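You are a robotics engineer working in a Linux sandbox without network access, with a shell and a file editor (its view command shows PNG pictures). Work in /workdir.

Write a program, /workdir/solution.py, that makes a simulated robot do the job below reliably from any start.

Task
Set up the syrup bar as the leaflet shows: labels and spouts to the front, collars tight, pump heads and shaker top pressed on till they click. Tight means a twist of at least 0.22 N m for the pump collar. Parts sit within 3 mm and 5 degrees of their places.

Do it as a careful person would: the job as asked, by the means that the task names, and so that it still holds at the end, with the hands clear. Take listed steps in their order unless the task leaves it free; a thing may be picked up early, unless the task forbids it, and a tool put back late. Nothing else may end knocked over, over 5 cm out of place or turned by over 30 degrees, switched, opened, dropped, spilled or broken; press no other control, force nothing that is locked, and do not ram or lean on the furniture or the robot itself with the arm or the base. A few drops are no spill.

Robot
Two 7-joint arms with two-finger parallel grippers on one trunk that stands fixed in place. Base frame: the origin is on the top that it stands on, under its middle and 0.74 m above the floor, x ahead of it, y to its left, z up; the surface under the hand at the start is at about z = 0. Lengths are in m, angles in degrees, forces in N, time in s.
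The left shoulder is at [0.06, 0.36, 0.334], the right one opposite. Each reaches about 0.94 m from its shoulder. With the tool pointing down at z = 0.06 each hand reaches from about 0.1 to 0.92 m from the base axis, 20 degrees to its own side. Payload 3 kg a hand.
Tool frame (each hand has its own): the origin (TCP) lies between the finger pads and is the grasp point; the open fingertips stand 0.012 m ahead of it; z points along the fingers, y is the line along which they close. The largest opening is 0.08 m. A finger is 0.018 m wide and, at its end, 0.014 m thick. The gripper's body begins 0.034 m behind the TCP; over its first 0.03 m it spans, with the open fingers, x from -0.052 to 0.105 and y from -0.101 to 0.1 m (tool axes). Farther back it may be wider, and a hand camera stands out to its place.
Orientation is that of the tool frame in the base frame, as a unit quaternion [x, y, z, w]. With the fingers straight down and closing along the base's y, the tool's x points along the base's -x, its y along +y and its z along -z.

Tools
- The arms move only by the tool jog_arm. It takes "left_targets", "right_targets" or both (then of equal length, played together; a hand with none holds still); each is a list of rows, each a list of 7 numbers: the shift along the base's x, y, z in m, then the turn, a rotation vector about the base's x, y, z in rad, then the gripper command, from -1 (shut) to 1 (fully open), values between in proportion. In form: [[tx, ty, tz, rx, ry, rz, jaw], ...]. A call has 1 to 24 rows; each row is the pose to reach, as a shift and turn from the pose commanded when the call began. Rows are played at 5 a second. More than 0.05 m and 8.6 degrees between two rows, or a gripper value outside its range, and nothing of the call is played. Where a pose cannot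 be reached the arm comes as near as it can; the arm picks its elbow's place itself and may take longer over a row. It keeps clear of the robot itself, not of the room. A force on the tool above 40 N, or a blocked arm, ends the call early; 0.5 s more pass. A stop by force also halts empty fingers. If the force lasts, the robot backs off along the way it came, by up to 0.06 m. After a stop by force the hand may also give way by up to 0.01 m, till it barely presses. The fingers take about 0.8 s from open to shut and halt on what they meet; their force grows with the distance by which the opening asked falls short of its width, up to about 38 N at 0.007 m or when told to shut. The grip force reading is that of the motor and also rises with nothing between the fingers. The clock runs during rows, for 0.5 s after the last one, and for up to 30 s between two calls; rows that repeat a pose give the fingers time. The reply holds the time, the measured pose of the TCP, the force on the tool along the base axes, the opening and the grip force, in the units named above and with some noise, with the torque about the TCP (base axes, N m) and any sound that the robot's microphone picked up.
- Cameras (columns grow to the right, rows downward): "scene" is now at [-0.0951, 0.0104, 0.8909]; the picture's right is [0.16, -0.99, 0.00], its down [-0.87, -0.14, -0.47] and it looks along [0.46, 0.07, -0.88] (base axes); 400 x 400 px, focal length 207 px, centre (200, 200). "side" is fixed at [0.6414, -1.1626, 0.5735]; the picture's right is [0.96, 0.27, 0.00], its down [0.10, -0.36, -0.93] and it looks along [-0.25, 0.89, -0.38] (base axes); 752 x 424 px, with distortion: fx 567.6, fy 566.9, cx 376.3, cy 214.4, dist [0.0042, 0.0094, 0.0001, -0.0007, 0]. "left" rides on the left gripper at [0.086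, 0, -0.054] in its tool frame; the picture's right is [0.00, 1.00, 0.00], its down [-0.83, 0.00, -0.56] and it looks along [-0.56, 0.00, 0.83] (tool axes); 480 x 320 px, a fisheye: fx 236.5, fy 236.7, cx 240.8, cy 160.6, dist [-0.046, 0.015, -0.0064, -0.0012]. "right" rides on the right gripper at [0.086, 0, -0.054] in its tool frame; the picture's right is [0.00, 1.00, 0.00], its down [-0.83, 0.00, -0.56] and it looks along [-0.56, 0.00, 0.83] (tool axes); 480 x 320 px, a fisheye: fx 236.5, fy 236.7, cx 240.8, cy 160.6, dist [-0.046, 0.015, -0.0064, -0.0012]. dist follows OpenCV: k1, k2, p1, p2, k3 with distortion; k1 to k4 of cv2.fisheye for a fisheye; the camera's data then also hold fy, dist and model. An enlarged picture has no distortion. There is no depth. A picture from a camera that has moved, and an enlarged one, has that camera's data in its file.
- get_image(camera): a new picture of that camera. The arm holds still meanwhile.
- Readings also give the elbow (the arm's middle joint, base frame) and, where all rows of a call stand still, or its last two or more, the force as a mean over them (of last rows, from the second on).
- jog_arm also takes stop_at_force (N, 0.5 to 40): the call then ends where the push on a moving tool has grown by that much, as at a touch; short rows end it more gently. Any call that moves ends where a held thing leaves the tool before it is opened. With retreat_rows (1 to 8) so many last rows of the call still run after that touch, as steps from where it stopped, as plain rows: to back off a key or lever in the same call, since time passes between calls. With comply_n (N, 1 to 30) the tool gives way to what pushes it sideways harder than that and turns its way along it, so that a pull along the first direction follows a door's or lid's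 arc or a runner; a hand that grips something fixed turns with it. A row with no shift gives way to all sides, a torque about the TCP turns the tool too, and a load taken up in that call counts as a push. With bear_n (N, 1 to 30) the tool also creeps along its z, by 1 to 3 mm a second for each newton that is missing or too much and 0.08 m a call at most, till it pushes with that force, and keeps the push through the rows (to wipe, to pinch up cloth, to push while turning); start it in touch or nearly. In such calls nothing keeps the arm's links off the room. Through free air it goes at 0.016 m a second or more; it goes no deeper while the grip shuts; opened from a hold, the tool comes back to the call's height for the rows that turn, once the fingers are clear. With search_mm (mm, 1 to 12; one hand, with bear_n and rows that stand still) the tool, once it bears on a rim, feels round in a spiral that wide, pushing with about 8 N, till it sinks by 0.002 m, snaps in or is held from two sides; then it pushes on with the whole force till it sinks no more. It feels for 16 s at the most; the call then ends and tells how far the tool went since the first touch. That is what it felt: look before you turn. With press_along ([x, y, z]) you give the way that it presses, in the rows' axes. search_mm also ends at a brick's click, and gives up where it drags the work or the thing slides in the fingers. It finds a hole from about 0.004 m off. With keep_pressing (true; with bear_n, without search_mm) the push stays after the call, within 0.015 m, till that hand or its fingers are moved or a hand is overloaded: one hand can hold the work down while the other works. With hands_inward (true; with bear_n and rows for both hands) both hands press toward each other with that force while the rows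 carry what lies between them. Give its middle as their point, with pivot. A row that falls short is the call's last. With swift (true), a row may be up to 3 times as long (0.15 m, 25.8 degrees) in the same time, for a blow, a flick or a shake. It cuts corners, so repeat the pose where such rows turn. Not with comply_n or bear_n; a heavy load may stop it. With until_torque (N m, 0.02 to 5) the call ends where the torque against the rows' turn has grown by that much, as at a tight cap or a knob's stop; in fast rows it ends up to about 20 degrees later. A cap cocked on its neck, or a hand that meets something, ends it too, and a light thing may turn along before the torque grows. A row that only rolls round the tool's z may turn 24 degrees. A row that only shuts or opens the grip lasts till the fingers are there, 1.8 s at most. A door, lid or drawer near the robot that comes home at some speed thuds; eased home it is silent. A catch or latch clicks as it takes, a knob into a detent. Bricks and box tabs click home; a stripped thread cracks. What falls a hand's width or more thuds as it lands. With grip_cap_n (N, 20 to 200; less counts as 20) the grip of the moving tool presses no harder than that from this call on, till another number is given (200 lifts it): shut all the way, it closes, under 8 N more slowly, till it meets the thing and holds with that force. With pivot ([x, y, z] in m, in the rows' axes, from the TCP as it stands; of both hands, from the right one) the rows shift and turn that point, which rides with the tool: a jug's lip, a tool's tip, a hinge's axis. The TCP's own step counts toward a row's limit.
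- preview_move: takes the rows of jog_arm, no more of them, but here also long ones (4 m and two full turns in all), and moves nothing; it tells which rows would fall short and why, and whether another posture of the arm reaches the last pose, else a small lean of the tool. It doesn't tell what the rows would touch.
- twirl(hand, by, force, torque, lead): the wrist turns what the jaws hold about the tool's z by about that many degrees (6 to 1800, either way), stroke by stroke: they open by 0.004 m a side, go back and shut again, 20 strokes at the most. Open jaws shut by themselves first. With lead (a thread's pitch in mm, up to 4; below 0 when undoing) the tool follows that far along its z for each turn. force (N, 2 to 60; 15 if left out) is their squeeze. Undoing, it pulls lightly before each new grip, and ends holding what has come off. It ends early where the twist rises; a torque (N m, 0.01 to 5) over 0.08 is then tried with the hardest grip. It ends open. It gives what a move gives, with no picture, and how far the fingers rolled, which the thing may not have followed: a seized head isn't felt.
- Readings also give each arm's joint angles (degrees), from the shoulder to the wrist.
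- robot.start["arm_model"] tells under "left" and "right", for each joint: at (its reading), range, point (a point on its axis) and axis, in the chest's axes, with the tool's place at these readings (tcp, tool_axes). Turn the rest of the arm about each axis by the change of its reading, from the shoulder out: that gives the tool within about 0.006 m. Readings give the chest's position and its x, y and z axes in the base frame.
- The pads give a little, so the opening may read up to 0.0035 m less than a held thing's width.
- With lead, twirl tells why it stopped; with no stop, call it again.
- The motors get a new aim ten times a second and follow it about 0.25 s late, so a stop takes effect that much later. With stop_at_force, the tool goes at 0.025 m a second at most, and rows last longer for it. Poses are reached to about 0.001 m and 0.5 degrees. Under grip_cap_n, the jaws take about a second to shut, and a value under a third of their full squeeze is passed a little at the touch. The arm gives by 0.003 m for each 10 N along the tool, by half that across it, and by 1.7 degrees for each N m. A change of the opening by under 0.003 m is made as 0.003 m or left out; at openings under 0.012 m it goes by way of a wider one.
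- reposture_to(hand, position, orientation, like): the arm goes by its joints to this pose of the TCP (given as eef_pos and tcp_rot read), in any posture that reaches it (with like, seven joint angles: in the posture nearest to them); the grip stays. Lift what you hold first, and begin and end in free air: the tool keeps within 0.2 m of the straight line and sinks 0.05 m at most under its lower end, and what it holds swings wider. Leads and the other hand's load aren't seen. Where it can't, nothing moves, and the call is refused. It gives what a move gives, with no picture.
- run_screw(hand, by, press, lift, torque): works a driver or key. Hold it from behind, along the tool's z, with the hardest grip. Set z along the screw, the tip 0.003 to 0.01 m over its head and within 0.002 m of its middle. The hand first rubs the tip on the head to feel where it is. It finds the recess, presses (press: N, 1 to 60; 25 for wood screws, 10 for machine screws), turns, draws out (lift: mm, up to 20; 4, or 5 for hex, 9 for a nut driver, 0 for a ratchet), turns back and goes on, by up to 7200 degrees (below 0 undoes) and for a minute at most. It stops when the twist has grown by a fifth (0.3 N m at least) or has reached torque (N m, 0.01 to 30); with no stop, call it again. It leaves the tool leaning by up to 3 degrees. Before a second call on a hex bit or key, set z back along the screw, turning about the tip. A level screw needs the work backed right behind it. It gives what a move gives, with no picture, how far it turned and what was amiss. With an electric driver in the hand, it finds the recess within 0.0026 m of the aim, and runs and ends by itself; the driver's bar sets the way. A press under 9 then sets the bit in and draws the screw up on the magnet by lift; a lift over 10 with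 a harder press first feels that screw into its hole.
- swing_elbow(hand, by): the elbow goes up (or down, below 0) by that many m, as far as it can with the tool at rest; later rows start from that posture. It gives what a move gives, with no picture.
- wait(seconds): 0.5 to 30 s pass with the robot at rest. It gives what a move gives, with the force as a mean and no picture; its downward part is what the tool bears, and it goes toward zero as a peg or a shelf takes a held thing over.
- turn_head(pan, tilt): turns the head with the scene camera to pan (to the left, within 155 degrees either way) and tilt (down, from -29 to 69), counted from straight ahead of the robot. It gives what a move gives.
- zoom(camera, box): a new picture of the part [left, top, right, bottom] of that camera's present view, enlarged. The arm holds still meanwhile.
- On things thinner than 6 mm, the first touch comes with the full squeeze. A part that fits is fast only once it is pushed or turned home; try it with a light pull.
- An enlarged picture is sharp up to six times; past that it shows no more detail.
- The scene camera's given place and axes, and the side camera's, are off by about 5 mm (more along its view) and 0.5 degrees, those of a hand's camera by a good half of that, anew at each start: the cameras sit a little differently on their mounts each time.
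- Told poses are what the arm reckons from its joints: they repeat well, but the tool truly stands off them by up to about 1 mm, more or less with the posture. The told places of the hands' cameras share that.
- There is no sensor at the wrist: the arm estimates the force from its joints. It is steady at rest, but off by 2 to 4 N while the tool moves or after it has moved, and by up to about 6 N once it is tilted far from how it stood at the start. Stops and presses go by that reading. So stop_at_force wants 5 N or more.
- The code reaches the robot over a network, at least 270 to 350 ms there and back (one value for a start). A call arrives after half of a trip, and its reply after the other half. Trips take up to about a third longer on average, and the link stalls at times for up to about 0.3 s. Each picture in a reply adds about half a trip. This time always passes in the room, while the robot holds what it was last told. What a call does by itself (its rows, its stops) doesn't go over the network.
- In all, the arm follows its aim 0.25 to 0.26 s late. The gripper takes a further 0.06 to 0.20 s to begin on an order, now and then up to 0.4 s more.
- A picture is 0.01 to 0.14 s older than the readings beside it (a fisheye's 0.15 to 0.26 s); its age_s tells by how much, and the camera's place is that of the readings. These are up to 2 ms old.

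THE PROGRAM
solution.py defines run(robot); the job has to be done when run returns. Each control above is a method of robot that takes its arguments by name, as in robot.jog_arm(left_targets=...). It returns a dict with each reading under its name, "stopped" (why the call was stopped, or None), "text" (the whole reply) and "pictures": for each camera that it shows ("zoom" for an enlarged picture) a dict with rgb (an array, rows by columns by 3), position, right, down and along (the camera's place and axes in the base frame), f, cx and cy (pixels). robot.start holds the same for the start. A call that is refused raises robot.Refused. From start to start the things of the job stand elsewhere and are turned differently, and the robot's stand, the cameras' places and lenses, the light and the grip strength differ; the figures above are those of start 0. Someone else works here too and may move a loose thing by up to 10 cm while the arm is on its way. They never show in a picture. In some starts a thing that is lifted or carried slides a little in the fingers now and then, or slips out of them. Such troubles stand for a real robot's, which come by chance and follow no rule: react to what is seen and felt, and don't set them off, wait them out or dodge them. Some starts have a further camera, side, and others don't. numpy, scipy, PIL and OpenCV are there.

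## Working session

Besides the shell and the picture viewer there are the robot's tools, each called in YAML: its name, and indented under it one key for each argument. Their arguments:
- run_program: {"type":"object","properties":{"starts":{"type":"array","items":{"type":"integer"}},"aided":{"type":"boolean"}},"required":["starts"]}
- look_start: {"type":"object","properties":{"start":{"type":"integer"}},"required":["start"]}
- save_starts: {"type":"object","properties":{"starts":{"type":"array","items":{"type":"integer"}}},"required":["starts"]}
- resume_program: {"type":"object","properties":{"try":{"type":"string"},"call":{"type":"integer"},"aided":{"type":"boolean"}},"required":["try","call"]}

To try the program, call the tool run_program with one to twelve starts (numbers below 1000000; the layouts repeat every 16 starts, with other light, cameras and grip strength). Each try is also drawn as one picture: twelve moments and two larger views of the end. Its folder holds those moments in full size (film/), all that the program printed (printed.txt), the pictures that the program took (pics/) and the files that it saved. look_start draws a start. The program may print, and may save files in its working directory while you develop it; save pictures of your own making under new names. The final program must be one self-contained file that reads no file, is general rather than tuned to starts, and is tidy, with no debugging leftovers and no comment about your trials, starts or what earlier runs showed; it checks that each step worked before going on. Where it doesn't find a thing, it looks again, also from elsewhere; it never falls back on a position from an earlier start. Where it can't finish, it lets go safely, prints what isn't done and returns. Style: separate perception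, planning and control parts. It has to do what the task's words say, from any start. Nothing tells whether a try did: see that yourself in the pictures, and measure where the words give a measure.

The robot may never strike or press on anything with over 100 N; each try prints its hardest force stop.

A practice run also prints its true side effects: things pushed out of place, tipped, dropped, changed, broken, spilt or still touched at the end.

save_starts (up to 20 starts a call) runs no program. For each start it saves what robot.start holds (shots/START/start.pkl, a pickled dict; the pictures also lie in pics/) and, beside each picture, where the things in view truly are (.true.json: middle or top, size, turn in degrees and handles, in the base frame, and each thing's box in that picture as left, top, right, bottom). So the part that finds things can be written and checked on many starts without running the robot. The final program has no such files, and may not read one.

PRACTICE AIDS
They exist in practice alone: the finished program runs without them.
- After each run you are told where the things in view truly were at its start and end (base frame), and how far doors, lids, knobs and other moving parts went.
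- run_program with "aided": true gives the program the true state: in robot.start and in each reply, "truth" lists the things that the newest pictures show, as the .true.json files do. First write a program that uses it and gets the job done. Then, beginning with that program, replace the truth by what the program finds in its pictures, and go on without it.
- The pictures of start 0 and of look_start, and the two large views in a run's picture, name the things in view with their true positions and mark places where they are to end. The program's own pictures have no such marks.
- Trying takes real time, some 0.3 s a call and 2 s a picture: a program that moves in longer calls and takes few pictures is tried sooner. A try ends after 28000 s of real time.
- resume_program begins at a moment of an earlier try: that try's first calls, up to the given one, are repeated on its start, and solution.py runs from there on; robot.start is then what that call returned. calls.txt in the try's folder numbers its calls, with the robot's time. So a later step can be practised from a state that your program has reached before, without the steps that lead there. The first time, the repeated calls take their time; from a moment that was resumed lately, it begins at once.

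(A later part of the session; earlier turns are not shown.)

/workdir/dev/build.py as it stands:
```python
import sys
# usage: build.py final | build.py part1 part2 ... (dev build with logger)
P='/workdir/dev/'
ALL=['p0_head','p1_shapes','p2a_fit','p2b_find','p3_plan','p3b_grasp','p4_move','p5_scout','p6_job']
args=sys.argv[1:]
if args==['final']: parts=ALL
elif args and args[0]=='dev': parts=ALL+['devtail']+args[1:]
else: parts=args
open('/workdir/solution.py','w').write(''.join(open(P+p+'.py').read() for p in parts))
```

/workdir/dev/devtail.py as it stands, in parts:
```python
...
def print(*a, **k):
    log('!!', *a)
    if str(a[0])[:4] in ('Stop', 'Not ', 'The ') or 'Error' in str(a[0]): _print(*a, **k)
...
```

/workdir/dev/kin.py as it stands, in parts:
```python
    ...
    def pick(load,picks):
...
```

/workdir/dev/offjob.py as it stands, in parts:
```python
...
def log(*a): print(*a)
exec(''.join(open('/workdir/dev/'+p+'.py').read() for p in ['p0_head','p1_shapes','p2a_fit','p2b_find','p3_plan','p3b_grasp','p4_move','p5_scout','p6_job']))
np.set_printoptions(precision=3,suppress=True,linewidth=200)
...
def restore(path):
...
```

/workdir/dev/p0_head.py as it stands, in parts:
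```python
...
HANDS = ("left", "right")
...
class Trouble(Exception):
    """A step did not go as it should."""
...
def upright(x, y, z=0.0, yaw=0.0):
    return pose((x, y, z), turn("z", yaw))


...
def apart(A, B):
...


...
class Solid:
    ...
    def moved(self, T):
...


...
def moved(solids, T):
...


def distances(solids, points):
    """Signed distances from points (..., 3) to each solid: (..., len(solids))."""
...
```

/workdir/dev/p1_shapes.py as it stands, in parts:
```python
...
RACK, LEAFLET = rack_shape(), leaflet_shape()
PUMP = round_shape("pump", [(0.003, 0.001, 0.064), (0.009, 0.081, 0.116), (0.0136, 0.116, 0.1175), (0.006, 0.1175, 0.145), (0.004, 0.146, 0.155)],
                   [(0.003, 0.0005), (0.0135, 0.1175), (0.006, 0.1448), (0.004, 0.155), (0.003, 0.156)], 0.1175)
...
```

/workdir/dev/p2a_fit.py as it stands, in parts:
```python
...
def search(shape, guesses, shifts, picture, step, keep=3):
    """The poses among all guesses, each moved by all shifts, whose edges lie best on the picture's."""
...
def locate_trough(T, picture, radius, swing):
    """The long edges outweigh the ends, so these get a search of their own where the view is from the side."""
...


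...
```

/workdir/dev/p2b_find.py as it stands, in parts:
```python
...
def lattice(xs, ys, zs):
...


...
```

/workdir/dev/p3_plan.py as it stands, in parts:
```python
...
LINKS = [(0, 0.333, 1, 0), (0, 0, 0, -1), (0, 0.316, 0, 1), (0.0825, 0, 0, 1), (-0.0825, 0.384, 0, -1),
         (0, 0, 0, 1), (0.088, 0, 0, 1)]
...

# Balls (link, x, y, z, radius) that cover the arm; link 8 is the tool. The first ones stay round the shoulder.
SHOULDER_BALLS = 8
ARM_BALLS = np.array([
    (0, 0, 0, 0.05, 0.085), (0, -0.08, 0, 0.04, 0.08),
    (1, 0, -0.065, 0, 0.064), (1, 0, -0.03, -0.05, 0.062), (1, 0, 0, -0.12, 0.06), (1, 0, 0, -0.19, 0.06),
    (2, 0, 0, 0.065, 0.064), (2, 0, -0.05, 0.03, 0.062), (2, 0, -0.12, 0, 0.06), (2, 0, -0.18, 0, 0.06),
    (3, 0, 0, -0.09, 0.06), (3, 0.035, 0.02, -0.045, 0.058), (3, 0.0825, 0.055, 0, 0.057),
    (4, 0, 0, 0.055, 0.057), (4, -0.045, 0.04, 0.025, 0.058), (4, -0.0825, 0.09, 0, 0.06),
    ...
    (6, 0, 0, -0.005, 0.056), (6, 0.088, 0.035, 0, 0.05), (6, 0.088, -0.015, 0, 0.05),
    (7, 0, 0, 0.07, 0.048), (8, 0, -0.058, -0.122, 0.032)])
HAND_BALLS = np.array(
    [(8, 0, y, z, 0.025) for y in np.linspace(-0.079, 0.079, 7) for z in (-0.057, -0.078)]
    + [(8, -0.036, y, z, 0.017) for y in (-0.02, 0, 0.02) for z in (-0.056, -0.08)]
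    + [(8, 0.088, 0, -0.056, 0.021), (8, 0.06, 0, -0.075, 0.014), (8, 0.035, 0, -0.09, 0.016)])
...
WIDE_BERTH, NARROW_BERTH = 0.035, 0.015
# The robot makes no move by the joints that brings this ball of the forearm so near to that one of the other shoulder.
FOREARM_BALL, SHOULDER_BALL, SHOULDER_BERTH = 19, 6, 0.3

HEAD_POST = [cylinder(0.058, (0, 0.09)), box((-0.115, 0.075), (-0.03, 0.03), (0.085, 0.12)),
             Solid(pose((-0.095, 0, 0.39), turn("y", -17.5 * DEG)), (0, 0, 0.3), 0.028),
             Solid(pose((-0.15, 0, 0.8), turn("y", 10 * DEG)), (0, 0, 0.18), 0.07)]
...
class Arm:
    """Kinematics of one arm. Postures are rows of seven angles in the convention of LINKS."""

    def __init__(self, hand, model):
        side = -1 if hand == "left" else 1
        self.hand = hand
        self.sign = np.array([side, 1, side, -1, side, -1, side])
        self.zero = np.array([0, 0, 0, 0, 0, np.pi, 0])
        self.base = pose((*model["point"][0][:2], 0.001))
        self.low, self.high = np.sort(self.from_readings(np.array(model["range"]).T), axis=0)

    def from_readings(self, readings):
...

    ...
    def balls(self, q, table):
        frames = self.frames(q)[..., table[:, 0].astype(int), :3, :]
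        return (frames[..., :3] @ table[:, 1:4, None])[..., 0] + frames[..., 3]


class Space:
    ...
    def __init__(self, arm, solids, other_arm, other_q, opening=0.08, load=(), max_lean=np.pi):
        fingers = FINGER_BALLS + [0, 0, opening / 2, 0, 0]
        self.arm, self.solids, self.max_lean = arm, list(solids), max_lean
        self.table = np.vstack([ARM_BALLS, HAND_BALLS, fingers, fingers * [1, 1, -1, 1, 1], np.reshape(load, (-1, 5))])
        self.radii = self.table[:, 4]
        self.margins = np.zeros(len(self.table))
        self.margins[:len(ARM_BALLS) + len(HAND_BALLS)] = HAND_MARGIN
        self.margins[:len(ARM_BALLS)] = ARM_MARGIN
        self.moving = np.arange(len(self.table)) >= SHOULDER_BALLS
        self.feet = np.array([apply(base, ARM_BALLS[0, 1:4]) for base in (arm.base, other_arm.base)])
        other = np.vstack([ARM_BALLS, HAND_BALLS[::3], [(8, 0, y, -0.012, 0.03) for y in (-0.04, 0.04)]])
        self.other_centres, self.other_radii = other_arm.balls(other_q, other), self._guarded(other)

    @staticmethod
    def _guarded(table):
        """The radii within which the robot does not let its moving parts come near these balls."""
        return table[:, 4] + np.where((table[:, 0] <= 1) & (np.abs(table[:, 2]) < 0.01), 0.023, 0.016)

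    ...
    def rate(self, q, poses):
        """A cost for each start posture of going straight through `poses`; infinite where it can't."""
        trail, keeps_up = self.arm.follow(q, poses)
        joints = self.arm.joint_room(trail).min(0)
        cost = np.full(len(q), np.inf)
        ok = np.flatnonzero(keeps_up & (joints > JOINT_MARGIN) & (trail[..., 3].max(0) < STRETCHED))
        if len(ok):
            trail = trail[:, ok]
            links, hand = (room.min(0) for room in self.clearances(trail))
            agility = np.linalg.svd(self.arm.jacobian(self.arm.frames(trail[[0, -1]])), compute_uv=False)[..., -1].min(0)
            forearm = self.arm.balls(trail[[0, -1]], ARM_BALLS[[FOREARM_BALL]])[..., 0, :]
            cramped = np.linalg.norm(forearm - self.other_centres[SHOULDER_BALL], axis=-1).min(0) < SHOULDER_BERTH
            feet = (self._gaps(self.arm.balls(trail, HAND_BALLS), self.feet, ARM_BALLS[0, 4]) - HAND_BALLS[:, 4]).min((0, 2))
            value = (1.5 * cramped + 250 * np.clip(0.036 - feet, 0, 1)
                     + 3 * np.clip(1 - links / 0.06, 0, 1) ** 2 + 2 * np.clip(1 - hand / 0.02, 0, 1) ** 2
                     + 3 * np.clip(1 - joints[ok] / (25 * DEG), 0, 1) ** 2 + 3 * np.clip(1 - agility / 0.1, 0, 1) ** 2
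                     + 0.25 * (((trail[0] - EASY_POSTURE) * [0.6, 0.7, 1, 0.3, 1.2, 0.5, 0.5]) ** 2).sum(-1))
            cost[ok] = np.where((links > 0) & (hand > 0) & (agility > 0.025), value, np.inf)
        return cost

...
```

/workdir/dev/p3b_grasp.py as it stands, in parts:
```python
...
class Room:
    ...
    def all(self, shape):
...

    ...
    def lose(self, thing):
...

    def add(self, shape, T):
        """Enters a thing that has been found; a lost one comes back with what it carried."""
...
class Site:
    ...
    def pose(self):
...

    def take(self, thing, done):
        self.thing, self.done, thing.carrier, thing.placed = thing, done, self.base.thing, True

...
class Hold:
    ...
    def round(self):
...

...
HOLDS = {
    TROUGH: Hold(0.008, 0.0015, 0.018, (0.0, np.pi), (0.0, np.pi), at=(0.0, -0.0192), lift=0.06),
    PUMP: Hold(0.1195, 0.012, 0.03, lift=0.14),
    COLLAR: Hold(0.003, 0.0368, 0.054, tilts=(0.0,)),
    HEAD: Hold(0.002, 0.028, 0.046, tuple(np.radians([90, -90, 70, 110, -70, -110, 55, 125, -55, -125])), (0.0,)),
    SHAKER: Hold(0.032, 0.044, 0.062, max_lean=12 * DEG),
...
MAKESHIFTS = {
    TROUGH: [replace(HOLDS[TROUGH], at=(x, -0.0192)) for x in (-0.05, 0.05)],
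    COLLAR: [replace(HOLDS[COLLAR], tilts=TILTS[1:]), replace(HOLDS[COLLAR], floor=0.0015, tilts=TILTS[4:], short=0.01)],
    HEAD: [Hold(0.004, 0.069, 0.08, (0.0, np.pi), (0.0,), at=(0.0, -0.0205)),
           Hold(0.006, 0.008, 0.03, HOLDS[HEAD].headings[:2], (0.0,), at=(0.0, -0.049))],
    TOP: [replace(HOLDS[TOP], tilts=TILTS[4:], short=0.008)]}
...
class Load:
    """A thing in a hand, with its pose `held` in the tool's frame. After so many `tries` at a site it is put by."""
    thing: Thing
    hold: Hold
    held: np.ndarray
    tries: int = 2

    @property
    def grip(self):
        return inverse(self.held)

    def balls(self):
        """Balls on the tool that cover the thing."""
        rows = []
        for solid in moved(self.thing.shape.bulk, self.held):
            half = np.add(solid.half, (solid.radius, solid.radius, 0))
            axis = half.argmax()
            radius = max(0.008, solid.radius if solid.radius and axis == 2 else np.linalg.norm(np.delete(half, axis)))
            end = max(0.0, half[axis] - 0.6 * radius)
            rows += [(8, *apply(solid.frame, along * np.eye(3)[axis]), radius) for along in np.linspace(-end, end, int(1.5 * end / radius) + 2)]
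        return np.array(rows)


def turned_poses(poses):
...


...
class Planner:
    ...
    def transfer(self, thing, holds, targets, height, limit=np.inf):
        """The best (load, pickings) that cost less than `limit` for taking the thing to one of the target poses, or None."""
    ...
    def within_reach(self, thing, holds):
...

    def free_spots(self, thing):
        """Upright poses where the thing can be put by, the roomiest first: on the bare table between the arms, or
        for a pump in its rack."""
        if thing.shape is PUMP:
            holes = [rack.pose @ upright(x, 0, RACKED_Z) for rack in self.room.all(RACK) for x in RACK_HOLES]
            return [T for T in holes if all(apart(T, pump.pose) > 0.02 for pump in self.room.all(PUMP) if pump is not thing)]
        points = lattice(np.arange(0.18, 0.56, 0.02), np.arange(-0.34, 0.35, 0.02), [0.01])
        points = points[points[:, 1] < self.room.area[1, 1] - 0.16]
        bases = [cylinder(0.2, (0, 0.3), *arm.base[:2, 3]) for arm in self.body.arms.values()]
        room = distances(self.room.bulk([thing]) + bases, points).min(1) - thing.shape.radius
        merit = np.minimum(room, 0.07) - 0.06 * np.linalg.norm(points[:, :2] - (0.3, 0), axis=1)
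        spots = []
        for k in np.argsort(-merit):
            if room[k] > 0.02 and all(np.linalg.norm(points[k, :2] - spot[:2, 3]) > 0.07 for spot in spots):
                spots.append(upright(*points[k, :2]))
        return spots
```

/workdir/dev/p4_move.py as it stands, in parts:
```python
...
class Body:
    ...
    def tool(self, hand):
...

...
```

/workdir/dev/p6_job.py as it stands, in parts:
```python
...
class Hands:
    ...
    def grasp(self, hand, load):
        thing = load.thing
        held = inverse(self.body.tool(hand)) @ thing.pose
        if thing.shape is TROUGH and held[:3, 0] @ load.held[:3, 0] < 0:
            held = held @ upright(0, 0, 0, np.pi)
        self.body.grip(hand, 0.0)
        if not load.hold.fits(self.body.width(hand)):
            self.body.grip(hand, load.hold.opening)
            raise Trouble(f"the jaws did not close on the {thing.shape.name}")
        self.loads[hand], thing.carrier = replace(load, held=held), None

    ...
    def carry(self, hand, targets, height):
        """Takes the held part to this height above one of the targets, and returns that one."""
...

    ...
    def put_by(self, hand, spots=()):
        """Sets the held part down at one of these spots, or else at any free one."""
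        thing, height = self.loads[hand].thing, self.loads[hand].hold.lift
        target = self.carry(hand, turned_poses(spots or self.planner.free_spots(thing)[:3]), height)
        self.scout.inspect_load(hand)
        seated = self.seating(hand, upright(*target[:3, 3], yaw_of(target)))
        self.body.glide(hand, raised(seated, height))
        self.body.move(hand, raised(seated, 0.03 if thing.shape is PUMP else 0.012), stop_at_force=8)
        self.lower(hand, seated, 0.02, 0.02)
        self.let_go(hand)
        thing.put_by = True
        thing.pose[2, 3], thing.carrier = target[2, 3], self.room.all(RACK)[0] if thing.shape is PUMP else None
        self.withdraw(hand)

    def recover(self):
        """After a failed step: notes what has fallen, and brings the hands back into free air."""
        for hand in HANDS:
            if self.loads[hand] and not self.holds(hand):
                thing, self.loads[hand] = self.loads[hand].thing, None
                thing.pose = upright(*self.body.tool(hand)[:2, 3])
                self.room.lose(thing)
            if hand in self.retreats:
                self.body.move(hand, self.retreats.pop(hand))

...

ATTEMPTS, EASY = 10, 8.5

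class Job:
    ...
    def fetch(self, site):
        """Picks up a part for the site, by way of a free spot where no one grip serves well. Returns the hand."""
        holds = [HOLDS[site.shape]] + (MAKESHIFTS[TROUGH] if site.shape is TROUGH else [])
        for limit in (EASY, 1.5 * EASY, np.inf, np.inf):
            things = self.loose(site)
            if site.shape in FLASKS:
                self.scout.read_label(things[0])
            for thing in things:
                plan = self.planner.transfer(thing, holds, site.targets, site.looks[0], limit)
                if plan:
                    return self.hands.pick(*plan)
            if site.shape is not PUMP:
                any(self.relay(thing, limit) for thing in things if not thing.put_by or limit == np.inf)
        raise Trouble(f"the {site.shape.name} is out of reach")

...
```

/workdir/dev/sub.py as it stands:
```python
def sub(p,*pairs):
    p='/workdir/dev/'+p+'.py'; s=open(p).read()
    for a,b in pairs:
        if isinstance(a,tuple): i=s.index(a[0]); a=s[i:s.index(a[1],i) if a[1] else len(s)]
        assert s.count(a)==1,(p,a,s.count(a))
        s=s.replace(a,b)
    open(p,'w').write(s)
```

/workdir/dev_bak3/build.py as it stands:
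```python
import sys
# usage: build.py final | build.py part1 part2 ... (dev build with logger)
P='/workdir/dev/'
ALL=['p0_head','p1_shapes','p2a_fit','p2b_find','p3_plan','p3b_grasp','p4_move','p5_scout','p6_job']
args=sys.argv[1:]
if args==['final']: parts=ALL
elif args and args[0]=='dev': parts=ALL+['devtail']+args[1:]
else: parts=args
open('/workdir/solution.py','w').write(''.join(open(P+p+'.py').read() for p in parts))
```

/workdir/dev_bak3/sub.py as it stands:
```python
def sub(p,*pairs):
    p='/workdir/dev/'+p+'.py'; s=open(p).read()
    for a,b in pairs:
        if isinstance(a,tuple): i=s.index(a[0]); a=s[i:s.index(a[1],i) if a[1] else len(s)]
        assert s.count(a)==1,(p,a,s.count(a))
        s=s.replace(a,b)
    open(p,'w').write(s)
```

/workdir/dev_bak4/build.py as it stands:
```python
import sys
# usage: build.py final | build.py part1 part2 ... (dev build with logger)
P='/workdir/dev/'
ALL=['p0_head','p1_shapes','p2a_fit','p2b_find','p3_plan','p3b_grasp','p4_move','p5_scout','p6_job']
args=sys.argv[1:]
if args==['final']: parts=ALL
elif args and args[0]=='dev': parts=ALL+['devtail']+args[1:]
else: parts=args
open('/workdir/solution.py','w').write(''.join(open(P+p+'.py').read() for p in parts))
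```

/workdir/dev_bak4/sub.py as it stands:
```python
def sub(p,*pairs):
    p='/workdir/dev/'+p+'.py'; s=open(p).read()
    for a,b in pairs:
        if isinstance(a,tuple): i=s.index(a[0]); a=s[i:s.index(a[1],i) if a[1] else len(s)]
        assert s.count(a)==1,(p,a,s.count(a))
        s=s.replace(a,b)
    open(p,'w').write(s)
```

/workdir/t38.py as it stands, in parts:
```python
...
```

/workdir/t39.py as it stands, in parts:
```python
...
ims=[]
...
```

View /workdir/v/a.png

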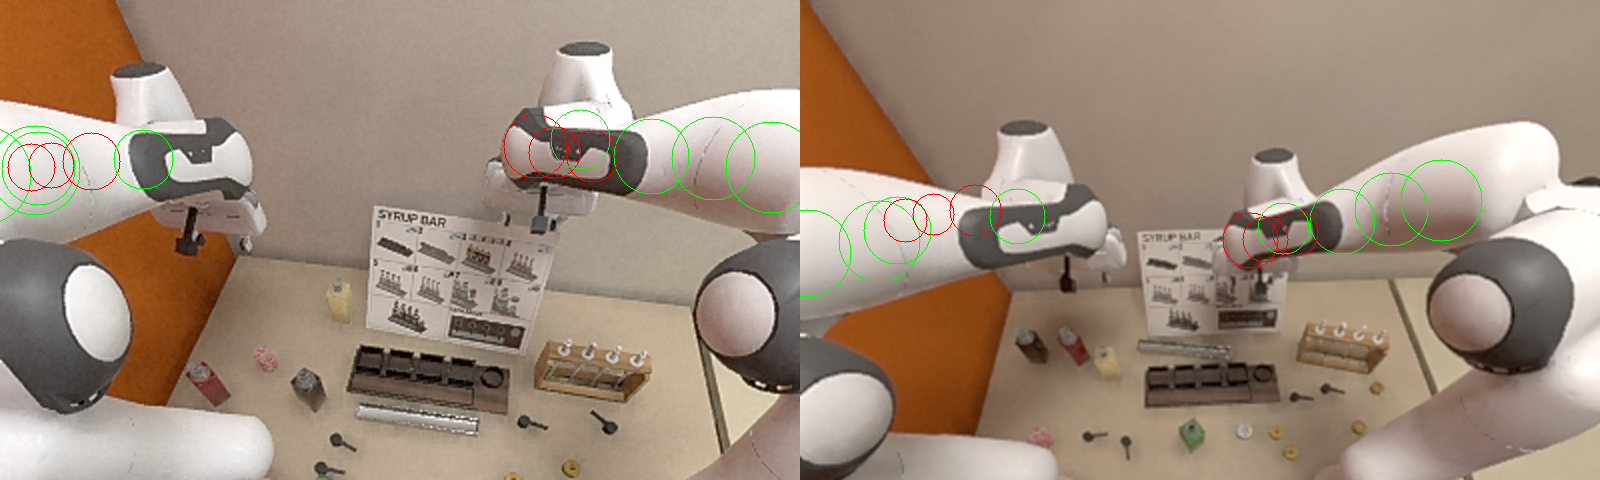

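```bash
cd /workdir; export OMP_NUM_THREADS=1 OPENBLAS_NUM_THREADS=1; cat > /tmp/e1.py <<'EOF'
exec(open('/workdir/dev/sub.py').read())
sub('p3_plan',('''# Balls (link, x, y, z, radius) that cover the arm; link 8 is the tool. The first ones stay round the shoulder.''',
'''# Balls (link, x, y, z, radius) that cover the right arm; link 8 is the tool. The first ones stay round the shoulder.'''),
('''(7, 0, 0, 0.07, 0.048), (8, 0, -0.058, -0.122, 0.032)])''','''(7, 0, 0, 0.07, 0.048), (8, 0, -0.058, -0.122, 0.032), (8, 0, 0.058, -0.122, 0.032)])'''),
('''# The robot makes no move by the joints that brings this ball of the forearm so near to that one of the other shoulder.
FOREARM_BALL, SHOULDER_BALL, SHOULDER_BERTH = 19, 6, 0.3
''',''),
('''    """Kinematics of one arm. Postures are rows of seven angles in the convention of LINKS."""''',
'''    """Kinematics of one arm; the left one is the mirror image of the right. Postures are rows of seven angles in the
    convention of LINKS."""'''),
('''        self.zero = np.array''','''        self.mirror = np.array([(1, side, 1)] + [(1, side, 1), (1, 1, side)] * 3 + [(1, side, 1), (1, 1, 1)])
        self.zero = np.array'''),
('''        frames = self.frames(q)[..., table[:, 0].astype(int), :3, :]
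        return (frames[..., :3] @ table[:, 1:4, None])[..., 0] + frames[..., 3]''','''        links = table[:, 0].astype(int)
        frames = self.frames(q)[..., links, :3, :]
        return (frames[..., :3] @ (table[:, 1:4] * self.mirror[links])[..., None])[..., 0] + frames[..., 3]'''),
('''            forearm = self.arm.balls(trail[[0, -1]], ARM_BALLS[[FOREARM_BALL]])[..., 0, :]
            cramped = np.linalg.norm(forearm - self.other_centres[SHOULDER_BALL], axis=-1).min(0) < SHOULDER_BERTH
''',''),('1.5 * cramped + ',''))
EOF
python3 /tmp/e1.py; python3 t38.py; python3 t39.py; cat > t40.py <<'EOF'
exec(open('/workdir/dev/offjob.py').read())
import re,glob
job=restore('runs/027_start105/cp_280.pkl'); A=job.body.arms
tab=np.vstack([ARM_BALLS,HAND_BALLS]); ok=[]; bad=set()
def gap(q):
    L,R=(A[h].balls(A[h].from_readings(np.array(q[h])),tab) for h in HANDS)
    d=np.linalg.norm(L[:,None]-R[None],axis=-1)-tab[:,4][:,None]-tab[:,4][None]
    post=min((distances(HEAD_POST,B).min(-1)-tab[:,4]).min() for B in (L,R))
    return round(d.min()*1000),tuple(map(int,np.unravel_index(d.argmin(),d.shape))),round(post*1000)
for f in sorted(glob.glob('runs/02*/log.txt')):
    q={}
    for l in open(f):
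        m=re.search(r'reposture_to  (.) .* q (\[[^]]*\])',l)
        if m:
            q['left' if m[1]=='l' else 'right']=eval(m[2])
            if len(q)==2: ok.append(gap(q)+('blocked' in l,))
        m=re.search(r'REFUSED (.*) (left|right) \[[^]]*\] (\[[^]]*\])',l)
        if m and len(q)==2: bad.add((f[5:16],m[2],m[1][:22])+gap({**q,m[2]:eval(m[3])}))
print(sorted(ok)[:25]); print(len(ok))
for b in sorted(bad,key=lambda b:b[3]): print(*b,end=' | ')
EOF
python3 t40.py
```

```text
[(20, 6, -10), (19, 6, 17), (20, 7, 22), (20, 3, 46)] fore-shoulder 0.123
[(20, 7, 47), (27, 6, 52), (28, 6, 53), (20, 8, 55)] fore-shoulder 0.2
[array([0.46 , 0.101]), array([ 0.188, -0.29 ]), array([ 0.304, -0.522]), array([ 0.234, -0.404])]
[(0, (22, 6), 97, False), (5, (20, 2), 107, False), (7, (20, 11), 119, False), (8, (20, 6), 173, False), (8, (20, 7), 139, False), (8, (20, 8), 137, False), (9, (20, 6), 183, False), (9, (20, 6), 198, False), (9, (20, 6), 198, True), (9, (20, 7), 144, False), (11, (20, 6), 169, False), (11, (20, 6), 182, False), (11, (20, 6), 206, False), (12, (20, 7), 157, False), (13, (20, 6), 142, False), (13, (20, 6), 222, False), (13, (27, 6), 201, False), (14, (19, 6), 111, False), (14, (20, 6), 194, False), (14, (20, 7), 161, False), (15, (6, 26), 43, False), (15, (19, 7), 60, False), (15, (20, 6), 193, False), (16, (20, 2), 137, False), (16, (20, 7), 168, False)]
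1681
022_start4/ left it found no way there; -47 (20, 7) 77 | 022_start4/ left it found no way there; -45 (20, 7) 82 | 022_start4/ left it found no way there; -43 (20, 7) 91 | 022_start4/ left it found no way there; -43 (20, 6) 83 | 022_start4/ left it found no way there; -41 (20, 6) 93 | 022_start4/ left it found no way there; -41 (20, 7) 96 | 022_start4/ left it found no way there; -40 (20, 6) 93 | 022_start4/ left it found no way there; -38 (20, 7) 105 | 022_start4/ left it found no way there; -37 (20, 7) 110 | 025_start3/ left it found no way there; -37 (19, 6) 32 | 022_start4/ left it found no way there; -36 (20, 7) 77 | 022_start4/ left it found no way there; -35 (20, 6) 108 | 022_start4/ left it found no way there; -35 (20, 7) 82 | 025_start3/ left it found no way there; -35 (19, 6) 37 | 022_start4/ left it found no way there; -34 (20, 6) 108 | 025_start3/ left it found no way there; -34 (19, 6) 41 | 022_start4/ left it found no way there; -33 (20, 7) 120 | 022_start4/ left it found no way there; -33 (20, 7) 91 | 022_start4/ left it found no way there; -32 (20, 6) 118 | 022_start4/ left it found no way there; -32 (20, 7) 96 | 022_start4/ left it found no way there; -31 (20, 7) 125 | 022_start4/ left it found no way there; -31 (20, 6) 118 | 022_start4/ left it found no way there; -30 (20, 7) 105 | 022_start4/ left it found no way there; -30 (20, 7) 110 | 022_start4/ left it found no way there; -29 (20, 7) 135 | 022_start4/ left it found no way there; -28 (20, 6) 128 | 022_start4/ left it found no way there; -27 (20, 6) 120 | 022_start4/ left it found no way there; -27 (20, 6) 128 | 022_start4/ left it found no way there; -26 (20, 6) 135 | 022_start4/ left it found no way there; -26 (20, 6) 125 | 022_start4/ left it found no way there; -26 (20, 7) 141 | 022_start4/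 left it found no way there; -25 (20, 6) 138 | 022_start4/ left it found no way there; -25 (20, 7) 146 | 022_start4/ left it found no way there; -24 (20, 6) 138 | 022_start4/ left it found no way there; -24 (20, 6) 146 | 022_start4/ left it found no way there; -24 (20, 6) 141 | 022_start4/ left it found no way there; -22 (20, 6) 157 | 022_start4/ left it found no way there; -21 (20, 6) 162 | 022_start4/ left it found no way there; -21 (20, 7) 157 | 025_start3/ left it found no way there; -21 (19, 6) 54 | 022_start4/ left it found no way there; -20 (20, 6) 167 | 022_start4/ left it found no way there; -20 (20, 6) 153 | 022_start4/ left it found no way there; -20 (20, 6) 162 | 022_start4/ left it found no way there; -19 (20, 6) 83 | 022_start4/ left it found no way there; -19 (20, 6) 153 | 025_start3/ left it found no way there; -18 (20, 3) 37 | 022_start4/ left it found no way there; -18 (20, 7) 130 | 022_start4/ left it found no way there; -17 (20, 6) 93 | 027_start10 left it found no way there; -17 (20, 7) 151 | 022_start4/ left it found no way there; -16 (20, 6) 130 | 022_start4/ left it found no way there; -16 (20, 6) 163 | 020_start5/ left it found no way there; -15 (20, 7) 151 | 022_start4/ left it found no way there; -15 (20, 6) 163 | 022_start4/ left it found no way there; -15 (20, 6) 168 | 020_start0/ left it found no way there; -15 (20, 7) 151 | 027_start96 left it found no way there; -15 (20, 7) 151 | 027_start10 left it found no way there; -14 (19, 6) 136 | 025_start0/ left it found no way there; -14 (20, 7) 151 | 022_start4/ left it found no way there; -12 (20, 6) 173 | 027_start10 left it found no way there; -12 (20, 6) 147 | 022_start4/ left it found no way there; -12 (20, 6) 108 | 027_start10 left it found no way there; -12 (20, 7) 167 | 021_start4/ left it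 found no way there; -12 (20, 7) 151 | 020_start0/ left it found no way there; -11 (20, 7) 167 | 022_start4/ left it found no way there; -11 (20, 6) 173 | 027_start10 left it found no way there; -10 (20, 6) 147 | 027_start96 left it found no way there; -10 (20, 7) 167 | 020_start5/ left it found no way there; -10 (20, 7) 167 | 022_start4/ left it found no way there; -10 (20, 6) 173 | 022_start4/ left it found no way there; -9 (20, 6) 118 | 022_start4/ left it found no way there; -8 (20, 6) 183 | 022_start4/ left it found no way there; -7 (20, 6) 183 | 022_start4/ left it found no way there; -6 (20, 6) 128 | 022_start4/ left it found no way there; -6 (19, 7) 77 | 027_start10 left it found no way there; -6 (20, 6) 139 | 027_start96 left it found no way there; -5 (20, 7) 185 | 022_start4/ left it found no way there; -5 (20, 6) 193 | 022_start4/ left it found no way there; -4 (20, 6) 193 | 022_start4/ left it found no way there; -4 (20, 6) 138 | 022_start4/ left it found no way there; -4 (20, 7) 82 | 022_start4/ left it found no way there; -3 (20, 6) 178 | 022_start4/ left it found no way there; -3 (20, 7) 91 | 022_start4/ left it found no way there; -2 (20, 7) 96 | 022_start4/ left it found no way there; -2 (20, 6) 203 | 022_start4/ left it found no way there; -2 (20, 6) 141 | 020_start4/ left it found no way there; -1 (20, 7) 120 | 022_start4/ left it found no way there; -1 (20, 6) 141 | 022_start4/ left it found no way there; -1 (20, 6) 203 | 022_start4/ left it found no way there; 0 (20, 7) 105 | 022_start4/ left it found no way there; 1 (20, 6) 153 | 022_start4/ left it found no way there; 1 (20, 7) 110 | 022_start4/ left it found no way there; 2 (20, 6) 214 | 020_start4/ left it found no way there; 2 (20, 6) 163 | 022_start4/ left it found no way there; 3 (20, 6) 214 |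 020_start4/ left it found no way there; 3 (20, 7) 135 | 022_start4/ left it found no way there; 3 (20, 7) 120 | 021_start4/ left it found no way there; 4 (20, 7) 120 | 022_start4/ left it found no way there; 5 (20, 6) 163 | 022_start4/ left it found no way there; 5 (20, 7) 125 | 021_start4/ left it found no way there; 5 (20, 6) 163 | 022_start4/ left it found no way there; 6 (20, 6) 222 | 027_start10 left it found no way there; 6 (20, 8) 132 | 025_start3/ left it found no way there; 7 (19, 6) 118 | 022_start4/ left it found no way there; 7 (20, 7) 135 | 022_start4/ left it found no way there; 7 (20, 6) 222 | 027_start96 left it found no way there; 8 (20, 8) 161 | 022_start4/ left it found no way there; 8 (20, 6) 183 | 027_start10 left it found no way there; 9 (20, 8) 140 | 022_start4/ left it found no way there; 9 (20, 6) 222 | 022_start4/ left it found no way there; 10 (20, 6) 222 | 022_start4/ left it found no way there; 11 (20, 6) 150 | 022_start4/ left it found no way there; 13 (20, 6) 222 | 027_start97 left it found no way there; 19 (6, 24) 106 | 022_start4/ left it found no way there; 21 (20, 6) 188 | 022_start4/ left it found no way there; 22 (20, 6) 188 | 027_start10 left it found no way there; 23 (20, 6) 182 | 022_start4/ left it found no way there; 25 (20, 6) 160 | 025_start3/ right it found no way there; 27 (19, 7) 94 | 027_start96 right it found no way there; 189 (20, 6) 222 | 020_start2/ right it found no way there; 216 (27, 40) 222 | 027_start10 right it found no way there; 371 (20, 6) 222 | 027_start10 right it found no way there; 463 (27, 18) 222 | 023_start13 right it found no way there; 472 (6, 6) 191 | 025_start13 right it found no way there; 473 (6, 6) 191 | 
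```

View /workdir/v/a.png

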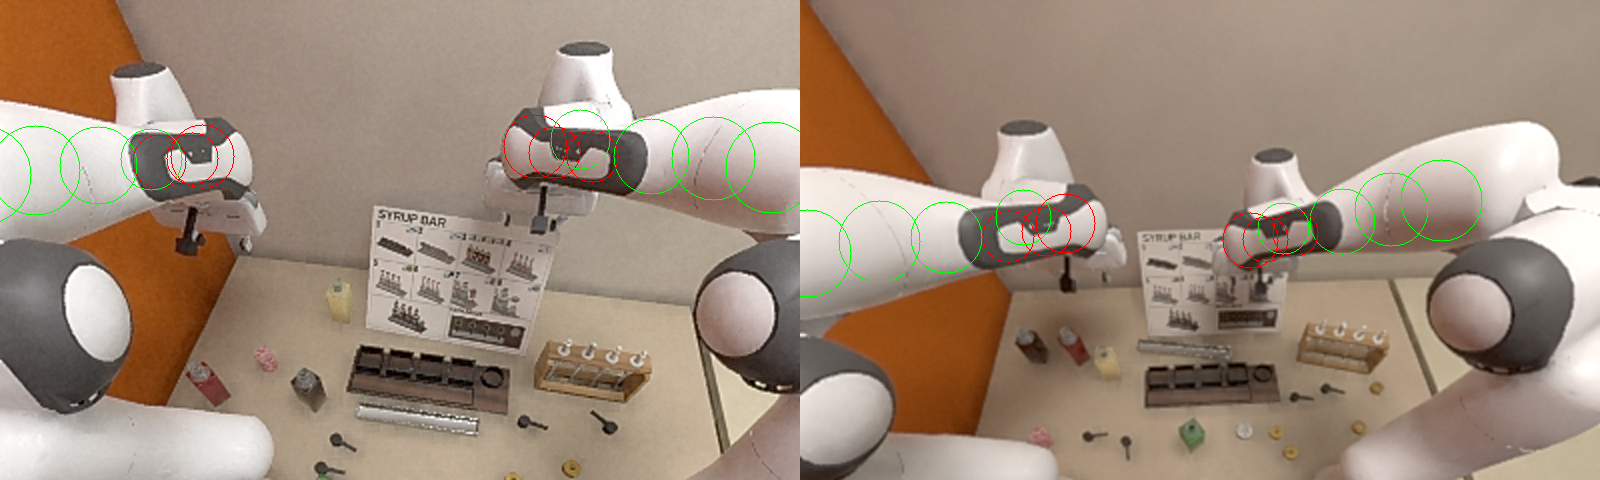

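```bash
cd /workdir; export OMP_NUM_THREADS=1 OPENBLAS_NUM_THREADS=1
cat > /tmp/e1.py <<'EOF'
exec(open('/workdir/dev/sub.py').read())
sub('p3_plan',('''other_arm.balls(other_q, other), self._guarded(other)''','''other_arm.balls(other_q, other), self._guarded(other, 0.026)'''),
('''    def _guarded(table):''','''    def _guarded(table, margin=0.016):'''),('''0.023, 0.016)''','''0.023, margin)'''))
sub('p3b_grasp',('''    """A thing in a hand, with its pose `held` in the tool's frame. After so many `tries` at a site it is put by."""''',
'''    """A thing in a hand, with its pose `held` in the tool's frame and the pose `source` that it was taken from. After
    so many `tries` at a site it is put by."""'''),
('''    held: np.ndarray
    tries''','''    held: np.ndarray
    source: np.ndarray = None
    tries'''),
('''        points = lattice(np.arange(0.18, 0.56, 0.02), np.arange(-0.34, 0.35, 0.02), [0.01])
        points = points[points[:, 1] < self.room.area[1, 1] - 0.16]
''','''        points = lattice(np.arange(0.18, 0.56, 0.02), self.room.area[1, 1] - np.arange(0.16, 1.15, 0.02), [0.01])
'''))
sub('p6_job',('replace(load, held=held), None','replace(load, held=held, source=thing.pose), None'),
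('''        """Sets the held part down at one of these spots, or else at any free one."""
        thing, height = self.loads[hand].thing, self.loads[hand].hold.lift
        target = self.carry(hand, turned_poses(spots or self.planner.free_spots(thing)[:3]), height)
''','''        """Sets the held part down at one of these spots, or else at any free one or where it came from."""
        load = self.loads[hand]
        thing, height = load.thing, load.hold.lift
        target = self.carry(hand, turned_poses(spots) or turned_poses(self.planner.free_spots(thing)[:3]) + [load.source], height)
'''),
('''                thing, self.loads[hand] = self.loads[hand].thing, None
                thing.pose = upright(*self.body.tool(hand)[:2, 3])
                self.room.lose(thing)
''','''                load, self.loads[hand] = self.loads[hand], None
                thing = load.thing
                thing.pose = upright(*self.body.tool(hand)[:2, 3])
                if thing.shape is PUMP and apart(thing.pose, load.source) < 0.01:
                    thing.pose, thing.carrier = load.source, self.room.all(RACK)[0]
                else:
                    self.room.lose(thing)
'''),
(('''            if site.shape is not PUMP:
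                any(''','    def take(self'),'''            relayed = site.shape is not PUMP and any(self.relay(thing, limit) for thing in things if not thing.put_by or limit == np.inf)
            if not relayed and limit == np.inf:
                self.make_way(things[0], site)
        raise Trouble(f"the {site.shape.name} is out of reach")

    def relay(self, thing, limit, shunned=()):
        """Takes the thing to a free spot, well away from the solids `shunned`. Returns whether there is a way to do so that
        costs less than `limit`."""
        holds = [HOLDS[thing.shape]] + MAKESHIFTS.get(thing.shape, [])
        spots = [spot for spot in self.planner.free_spots(thing) if not shunned or distances(shunned, spot[:3, 3]).min() > ELBOW_ROOM]
        for spot in spots[:3] if self.planner.within_reach(thing, holds) else ():
            plan = self.planner.transfer(thing, holds, turned_poses([spot]), HOLDS[thing.shape].lift, limit + 1)
            if plan:
                self.hands.put_by(self.hands.pick(replace(plan[0], tries=0), plan[1]), [spot])
                return True
        return False

    def make_way(self, part, site):
        """Puts by the loose thing that is most in the way of taking the part to its site."""
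        wanted = moved(part.shape.bulk, part.pose) + moved(part.shape.bulk, site.pose)
        gaps = {thing: distances(wanted, thing.pose[:3, 3]).min() for thing in self.room.things
                if thing.shape in HOLDS and not thing.carrier and thing is not part}
        near = sorted((thing for thing in gaps if gaps[thing] < ELBOW_ROOM), key=lambda thing: gaps[thing] - thing.shape.points[:, 2].max())
        any(self.relay(thing, np.inf, wanted) for thing in near)

'''),
('ATTEMPTS, EASY = 10, 8.5','ATTEMPTS, EASY, ELBOW_ROOM = 10, 8.5, 0.16'))
EOF
python3 /tmp/e1.py; tail -12 dev/kin.py; cat dev/smoke.py | head -30; cat dev/x1.py
```

```text
        if s.thing: continue
        out.append('|'+s.name[:2]); t1=time.time()
        try: job.fill(s)
        except Trouble as e:
            out.append(f'FAIL {e} {[np.round(t.pose[:2,3],3).tolist() for t in room.all(s.shape) if not t.placed]}'); break
        if time.time()-t1>15: out.append(f'({time.time()-t1:.0f}s)')
    print(start,f'cpu {time.time()-t0:.0f}',{k:round(v) for k,v in stats.items() if k!='w'},' '.join(out),flush=True)
    return job
if __name__=='__main__':
  for s in map(int,sys.argv[1:]):
    path={2:'runs/020_start2',4:'runs/020_start4'}.get(s) or sorted(glob.glob(f'runs/02[34]_start{s}'))[-1]
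    dry(min(glob.glob(path+'/cp_*.pkl'),key=lambda p:int(p.split('_')[-1][:-4])),s)
# offline smoke test of solution.py: a fake robot that refuses everything
import pickle,os,sys,tempfile
os.chdir(tempfile.mkdtemp()); g={}; exec(compile(open('/workdir/solution.py').read(),'solution.py','exec'),g)
class R:
    start=pickle.load(open('/workdir/shots/0/start.pkl','rb'))
    class Refused(Exception): pass
    def __getattr__(s,n):
        def f(**k): raise R.Refused('no')
        return f
g['run'](R())
if os.path.exists('log.txt'): print(open('log.txt').read()[-300:])
_bring = Hands.bring
def _skewed(self, hand, site):
    seated = _bring(self, hand, site)
    if site.name == "head of the cake batter flask":
        seated = seated @ upright(0, 0, 0, 0) ; c = upright(*site.pose[:3, 3])
        seated = c @ upright(0, 0, 0, (9 if hand == 'left' else -9) * DEG) @ inverse(c) @ seated
        self.body.glide(hand, raised(seated, site.entry + 0.003)); log('SKEWED')
    return seated
Hands.bring = _skewed
```

```bash
cd /workdir; export OMP_NUM_THREADS=1 OPENBLAS_NUM_THREADS=1; cat > /tmp/e1.py <<'EOF'
exec(open('/workdir/dev/sub.py').read())
sub('p6_job',(('''            relayed = site.shape''','        raise Trouble(f"the {site.shape.name} is out'),'''            fresh = [thing for thing in things if not thing.put_by and thing.shape is not PUMP]
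            if not any(self.relay(thing, limit) for thing in fresh) and limit == np.inf and not self.make_way(things[0], site):
                self.relay(things[0], limit)
'''),('''        any(self.relay(thing, np.inf, wanted) for thing in near)''','''        return any(self.relay(thing, np.inf, wanted) for thing in near)'''),
('''in the way of taking the part to its site."""''','''in the way of taking the part to its site. Returns whether there was one."""'''))
sub('kin',("""{2:'runs/020_start2',4:'runs/020_start4'}.get(s) or""","""{2:'runs/020_start2',4:'runs/020_start4',103:'runs/027_start103'}.get(s) or"""))
EOF
python3 /tmp/e1.py; (python3 dev/kin.py 103 0 1 2 3 4 5 6 > /tmp/k1.txt 2>&1 &); python3 dev/kin.py 8 9 10 11 12 13 14 15 > /tmp/k2.txt 2>&1; sleep 20; cat /tmp/k1.txt /tmp/k2.txt | sed 's/|[a-z][a-z] /|/g' | cut -c1-330
```

```text
Still running in the background as job /tmp/bash_jobs.1000/1ea408eed9df (pid 7815).
```

```bash
cat /tmp/k1.txt /tmp/k2.txt | sed -E 's/\|[a-z][a-z] /|/g; s/ \|/|/g' | cut -c1-300
```

```text
103 cpu 199 {'rep': 94, 'jog': 221, 'deg': 4115}|r/-15:1.1 by r/15:2.0 (74s)|r:1.1|l:1.2|l/-30:1.3|l/-15:1.9|l/-15:1.4|l/-15:1.5 (16s)|l:1.8|l:2.3 (16s)|l:1.8|l:2.3|l:2.4|l:3.0|r/15:2.0|r:2.4|l:2.7|l/-30:2.0|l/15:2.0|l/-15:2.0
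0 cpu 135 {'rep': 107, 'jog': 231, 'deg': 4723}|r:1.4|l:1.3|r:1.3|l/-15:2.2|r/15:2.2|r:1.6|r:1.7|r:1.7|r:1.7|l:2.1|l:2.8|l/27S:2.2 by l:2.0 (16s)|l/-45S:2.0 by l:1.9|r:2.2|r/15:1.9|r/-15:2.1|r/-15:4.7|l/15:2.0|l/27:2.5
1 cpu 186 {'rep': 119, 'jog': 251, 'deg': 5023}|l/-15:1.4|r/27:1.6|r:1.7|r:1.1|r/-15:1.1|r:1.8|r:1.7|r:1.7|r/-15:1.3|r:2.5|l/-30:2.6 by l:2.3 (34s)|l/27S:3.4 by l:2.5|r/-45:2.0 by r:2.1|r:2.1|r:2.1|l/-15:3.2 (21s)|r:4.6|r/15:1.5|l/27:2.1 by r/-15:1.8 (23s)
2 cpu 169 {'rep': 90, 'jog': 220, 'deg': 3968}|r:1.5|l:1.2|l/-15:1.8|l:1.1|l/-15:1.6|l/-15:1.5 (16s)|l:1.8 (15s)|l:1.9|l/15:1.5 (15s)|l:2.1|l:1.9|l:2.1|l:2.3|r/27:3.4|r:2.6|r/-15:2.3|l/-45S:7.8 by l:2.3 (39s)|l/-30:1.7|l/-15:1.6
3 cpu 185 {'rep': 112, 'jog': 239, 'deg': 4931}|l:1.9|l/-15:1.8|l:2.1|l:1.1|l/-15:1.5|r/-30:1.2|r/-15:1.3|r/-15:1.3|r:1.6|l:5.2|r:2.8|r/-45:2.8 by l:2.0|r/-30:2.7 by r:2.4 (18s)|r/-15:5.3|r:2.2 (17s)|r/-15:2.2|r/15S:4.9 by r:2.3|r/15:1.3|l/27:4.0
4 cpu 152 {'rep': 110, 'jog': 241, 'deg': 4581}|r:1.7|l:1.6|l:1.0|l:1.0|r:1.3|r:1.9|r:1.9|r:1.8|r:1.8|l:3.2|l/27:1.9 by l:2.2 (17s)|l/-45:3.4 by l:2.0|r/-30:2.4 by r:1.9|r:2.1|r:2.2|l:2.4|l/15:1.9|r/15:1.6|l:2.2
8 cpu 153 {'rep': 100, 'jog': 221, 'deg': 4416}|r:2.1|l/-45:3.1|l/-15:1.7|l:1.0|l:1.5|l/-15:1.6 (15s)|l:1.7 (15s)|l:1.8|l:1.9|l:2.9|l:2.0|l:2.5|l:5.1|l/-45:3.4|l/-30:2.1 (24s)|l/15:1.8|l/15S:2.5 by r:2.7 (19s)|l/15:1.8|l/15:2.1
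9 cpu 160 {'rep': 104, 'jog': 231, 'deg': 4802}|r:1.9|r/27:1.9|r:1.3|l:1.3|r:1.3|r:1.8|r:1.9|r:2.1|r/-15:1.3|l:6.5|r:5.4|l/27:1.9 by l:2.3|l/-30:2.5 by l:2.0|r:2.2 (29s)|r:2.2|l:2.2|l/15:2.3|l/15:2.3|l/-15:2.1
10 cpu 183 {'rep': 102, 'jog': 230, 'deg': 4806}|r:1.5|l:1.2|r/15:1.9|l/-30:2.6|l:2.1|l:2.1|l/15:1.5 (16s)|l/15:1.6 (17s)|r:2.1 (17s)|l:2.0|l:2.2|l:4.7|l/27S:3.3 by l:1.9|r/15:2.0 (18s)|r:2.8|l:2.2|r/15S:2.7 by r:2.2 (19s)|l/-30:1.7|l/-15:1.7
11 cpu 164 {'rep': 120, 'jog': 231, 'deg': 4879}|l:2.3|l:1.0|l:1.0|r/15:2.3|l/-15:1.3|r:1.9|r:1.7|r:1.7|r:1.7|l:3.3|r:4.2|l/27:2.5 by l:1.9|r/-45:1.9 by l:2.0|r:2.3 (23s)|r/-15:3.0|r/-15:2.8|r:2.4|r/-30:1.9|l:3.2
12 cpu 162 {'rep': 105, 'jog': 232, 'deg': 4621}|l:1.8|l:1.0|l:1.5|l:1.3|l:1.2|r:1.8|r:1.6|r:1.6|r/-15:1.3|l:2.8|r:3.2|l/-30:1.9 by l:2.0 (19s)|r/-45:2.1 by r:2.1|r:2.5|r:3.6|r/-30:2.8 (33s)|r:2.2|r/15:1.3|r/-45:4.2
13 cpu 235 {'rep': 142, 'jog': 269, 'deg': 5460}|l:1.5|l:1.2|r/15:2.3|r:1.2|r:1.0|r/-15:1.3|r:1.9|r:1.7|r/-15:1.3|l/-30:2.8 by l:2.0|r/-45:1.9 by r:2.5 (18s)|r/-45:1.4 by r:2.5 (24s)|r/-45S:7.1 by l:2.1 (23s)|r/15:2.1|r/15:5.5|r/-15:5.1|r/15S:1.9 by r:3.1 (18s)|r/15:1.3|l/27:3.4 by l:2.6 (25s)
Traceback (most recent call last):
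  File "/workdir/dev/kin.py", line 53, in <module>
    path={2:'runs/020_start2',4:'runs/020_start4',103:'runs/027_start103'}.get(s) or sorted(glob.glob(f'runs/02[34]_start{s}'))[-1]
                                                                                     ~~~~~~~~~~~~~~~~~~~~~~~~~~~~~~~~~~~~~~~~~~^^^^
IndexError: list index out of range
```

```bash
cd /workdir; pkill -f kin.py; grep -A22 SKEWED runs/027_start97/log.txt | grep -v "zoom {" | sed -E "s/ q \[[^]]*\]//; s/ T \[[^]]*\]//; s/the force on the tool changed by as much as was asked.*/FORCE/" | cut -c1-170; python3 dev/build.py dev && python3 dev/smoke.py
```

```text
SKEWED
#446 jog_arm {'stop_at_force': 7} r d=[  0.    0.  -21.2] j=-1.00 n=11 t 1151.3 p [0.4108, -0.0033, 0.2012] F [-2.2, 0.5, 1.4] w 0.0272 36.9  stopped in row 7 (right hand
#447 jog_arm {'stop_at_force': 22} r d=[  0.    0.  -23.2] j=-1.00 n=12 t 1154.2 p [0.4109, -0.0029, 0.1946] F [-1.2, 1.5, 0.4] w 0.0272 37.1  heard: snap | stopped in ro
#448 jog_arm  r d=[0. 0. 0.] j=0.15 n=1 t 1155.4 p [0.4109, -0.003, 0.1945] F [-1.3, 1.8, -0.6] w 0.0462 0.0  
   #449 measure pump head 0.66 187 moved [0.5 0.4 0.3] -0.0 
#450 jog_arm  r d=[0. 0. 0.] j=-1.00 n=1 t 1157.6 p [0.4108, -0.003, 0.1944] F [-1.4, 2.0, -0.7] w 0.0272 36.3  
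#451 jog_arm  r d=[-0.1  0.1  0. ] r8.8 j=-1.00 n=2 t 1158.8 p [0.4107, -0.0029, 0.1946] F [-2.5, 1.5, 0.0] w 0.0272 37.2  
#452 jog_arm  r d=[0. 0. 0.] j=0.15 n=1 t 1160.0 p [0.4107, -0.0029, 0.1945] F [-2.5, 1.4, 0.0] w 0.0462 0.1  
   #453 measure pump head 0.66 211 moved [-0.4  0.3  0.3] 9.1 
#454 jog_arm  r d=[ 0.  -0.3 70. ] j=0.15 n=4 t 1162.3 p [0.4104, -0.0041, 0.2648] F [-2.4, 1.4, -3.1] w 0.0462 0.1  
   done head of the cake batter flask [('cake batter', [0.41, -0.004, 0.084], -88.0, 0), ('pump', [0.41, -0.004, 0.113], -99.0, 0)]
== head of the chocolate flask
CHECKPOINT 454  cpu 180 real 884
#455 reposture_to  r  t 1166.5 p [0.4099, -0.0037, 0.3247] F [-0.5, -0.1, -0.1] w 0.0462 0.1 dq 0 
#456 reposture_to  r  t 1168.5 p [0.2285, 0.1929, 0.0839] F [-1.7, -0.3, -1.7] w 0.0462 0.1 dq 1 
#457 jog_arm  r d=[0. 0. 0.] j=0.15 n=1 t 1169.5 p [0.2286, 0.1927, 0.0839] F [-1.7, -0.2, -1.7] w 0.0462 0.1  
   #458 measure pump head 0.75 210 moved [-0.8 -0.5 -0.1] 0.2 
#459 jog_arm  r d=[ -0.8  -0.5 -20. ] j=0.15 n=2 t 1171.4 p [0.2275, 0.1918, 0.0643] F [-2.9, -0.3, -0.2] w 0.0462 0.1  
#460 jog_arm {'stop_at_force': 10} r d=[  0.   0. -50.] j=0.15 n=3 t 1174.2 p [0.2282, 0.1917, 0.0142] F [-0.9, 0.2, 0.0] w 0.0462 0.1  
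Stopped: the table could not be surveyed.
Not done, or not confirmed: drip trough, cake batter flask, chocolate flask, raspberry flask, mint flask, pump of the cake batter flask, pump of the chocolate flask, pump of the raspberry flask, pump of the mint flask, collar of the cake batter flask, collar of the chocolate flask, collar of the raspberry flask, collar of the mint flask, head of the cake batter flask, head of the chocolate flask, head of the raspberry flask, head of the mint flask, sprinkle shaker, shaker top.
pump of the mint flask, collar of the cake batter flask, collar of the chocolate flask, collar of the raspberry flask, collar of the mint flask, head of the cake batter flask, head of the chocolate flask, head of the raspberry flask, head of the mint flask, sprinkle shaker, shaker top.
REAL 0 cpu 1
```

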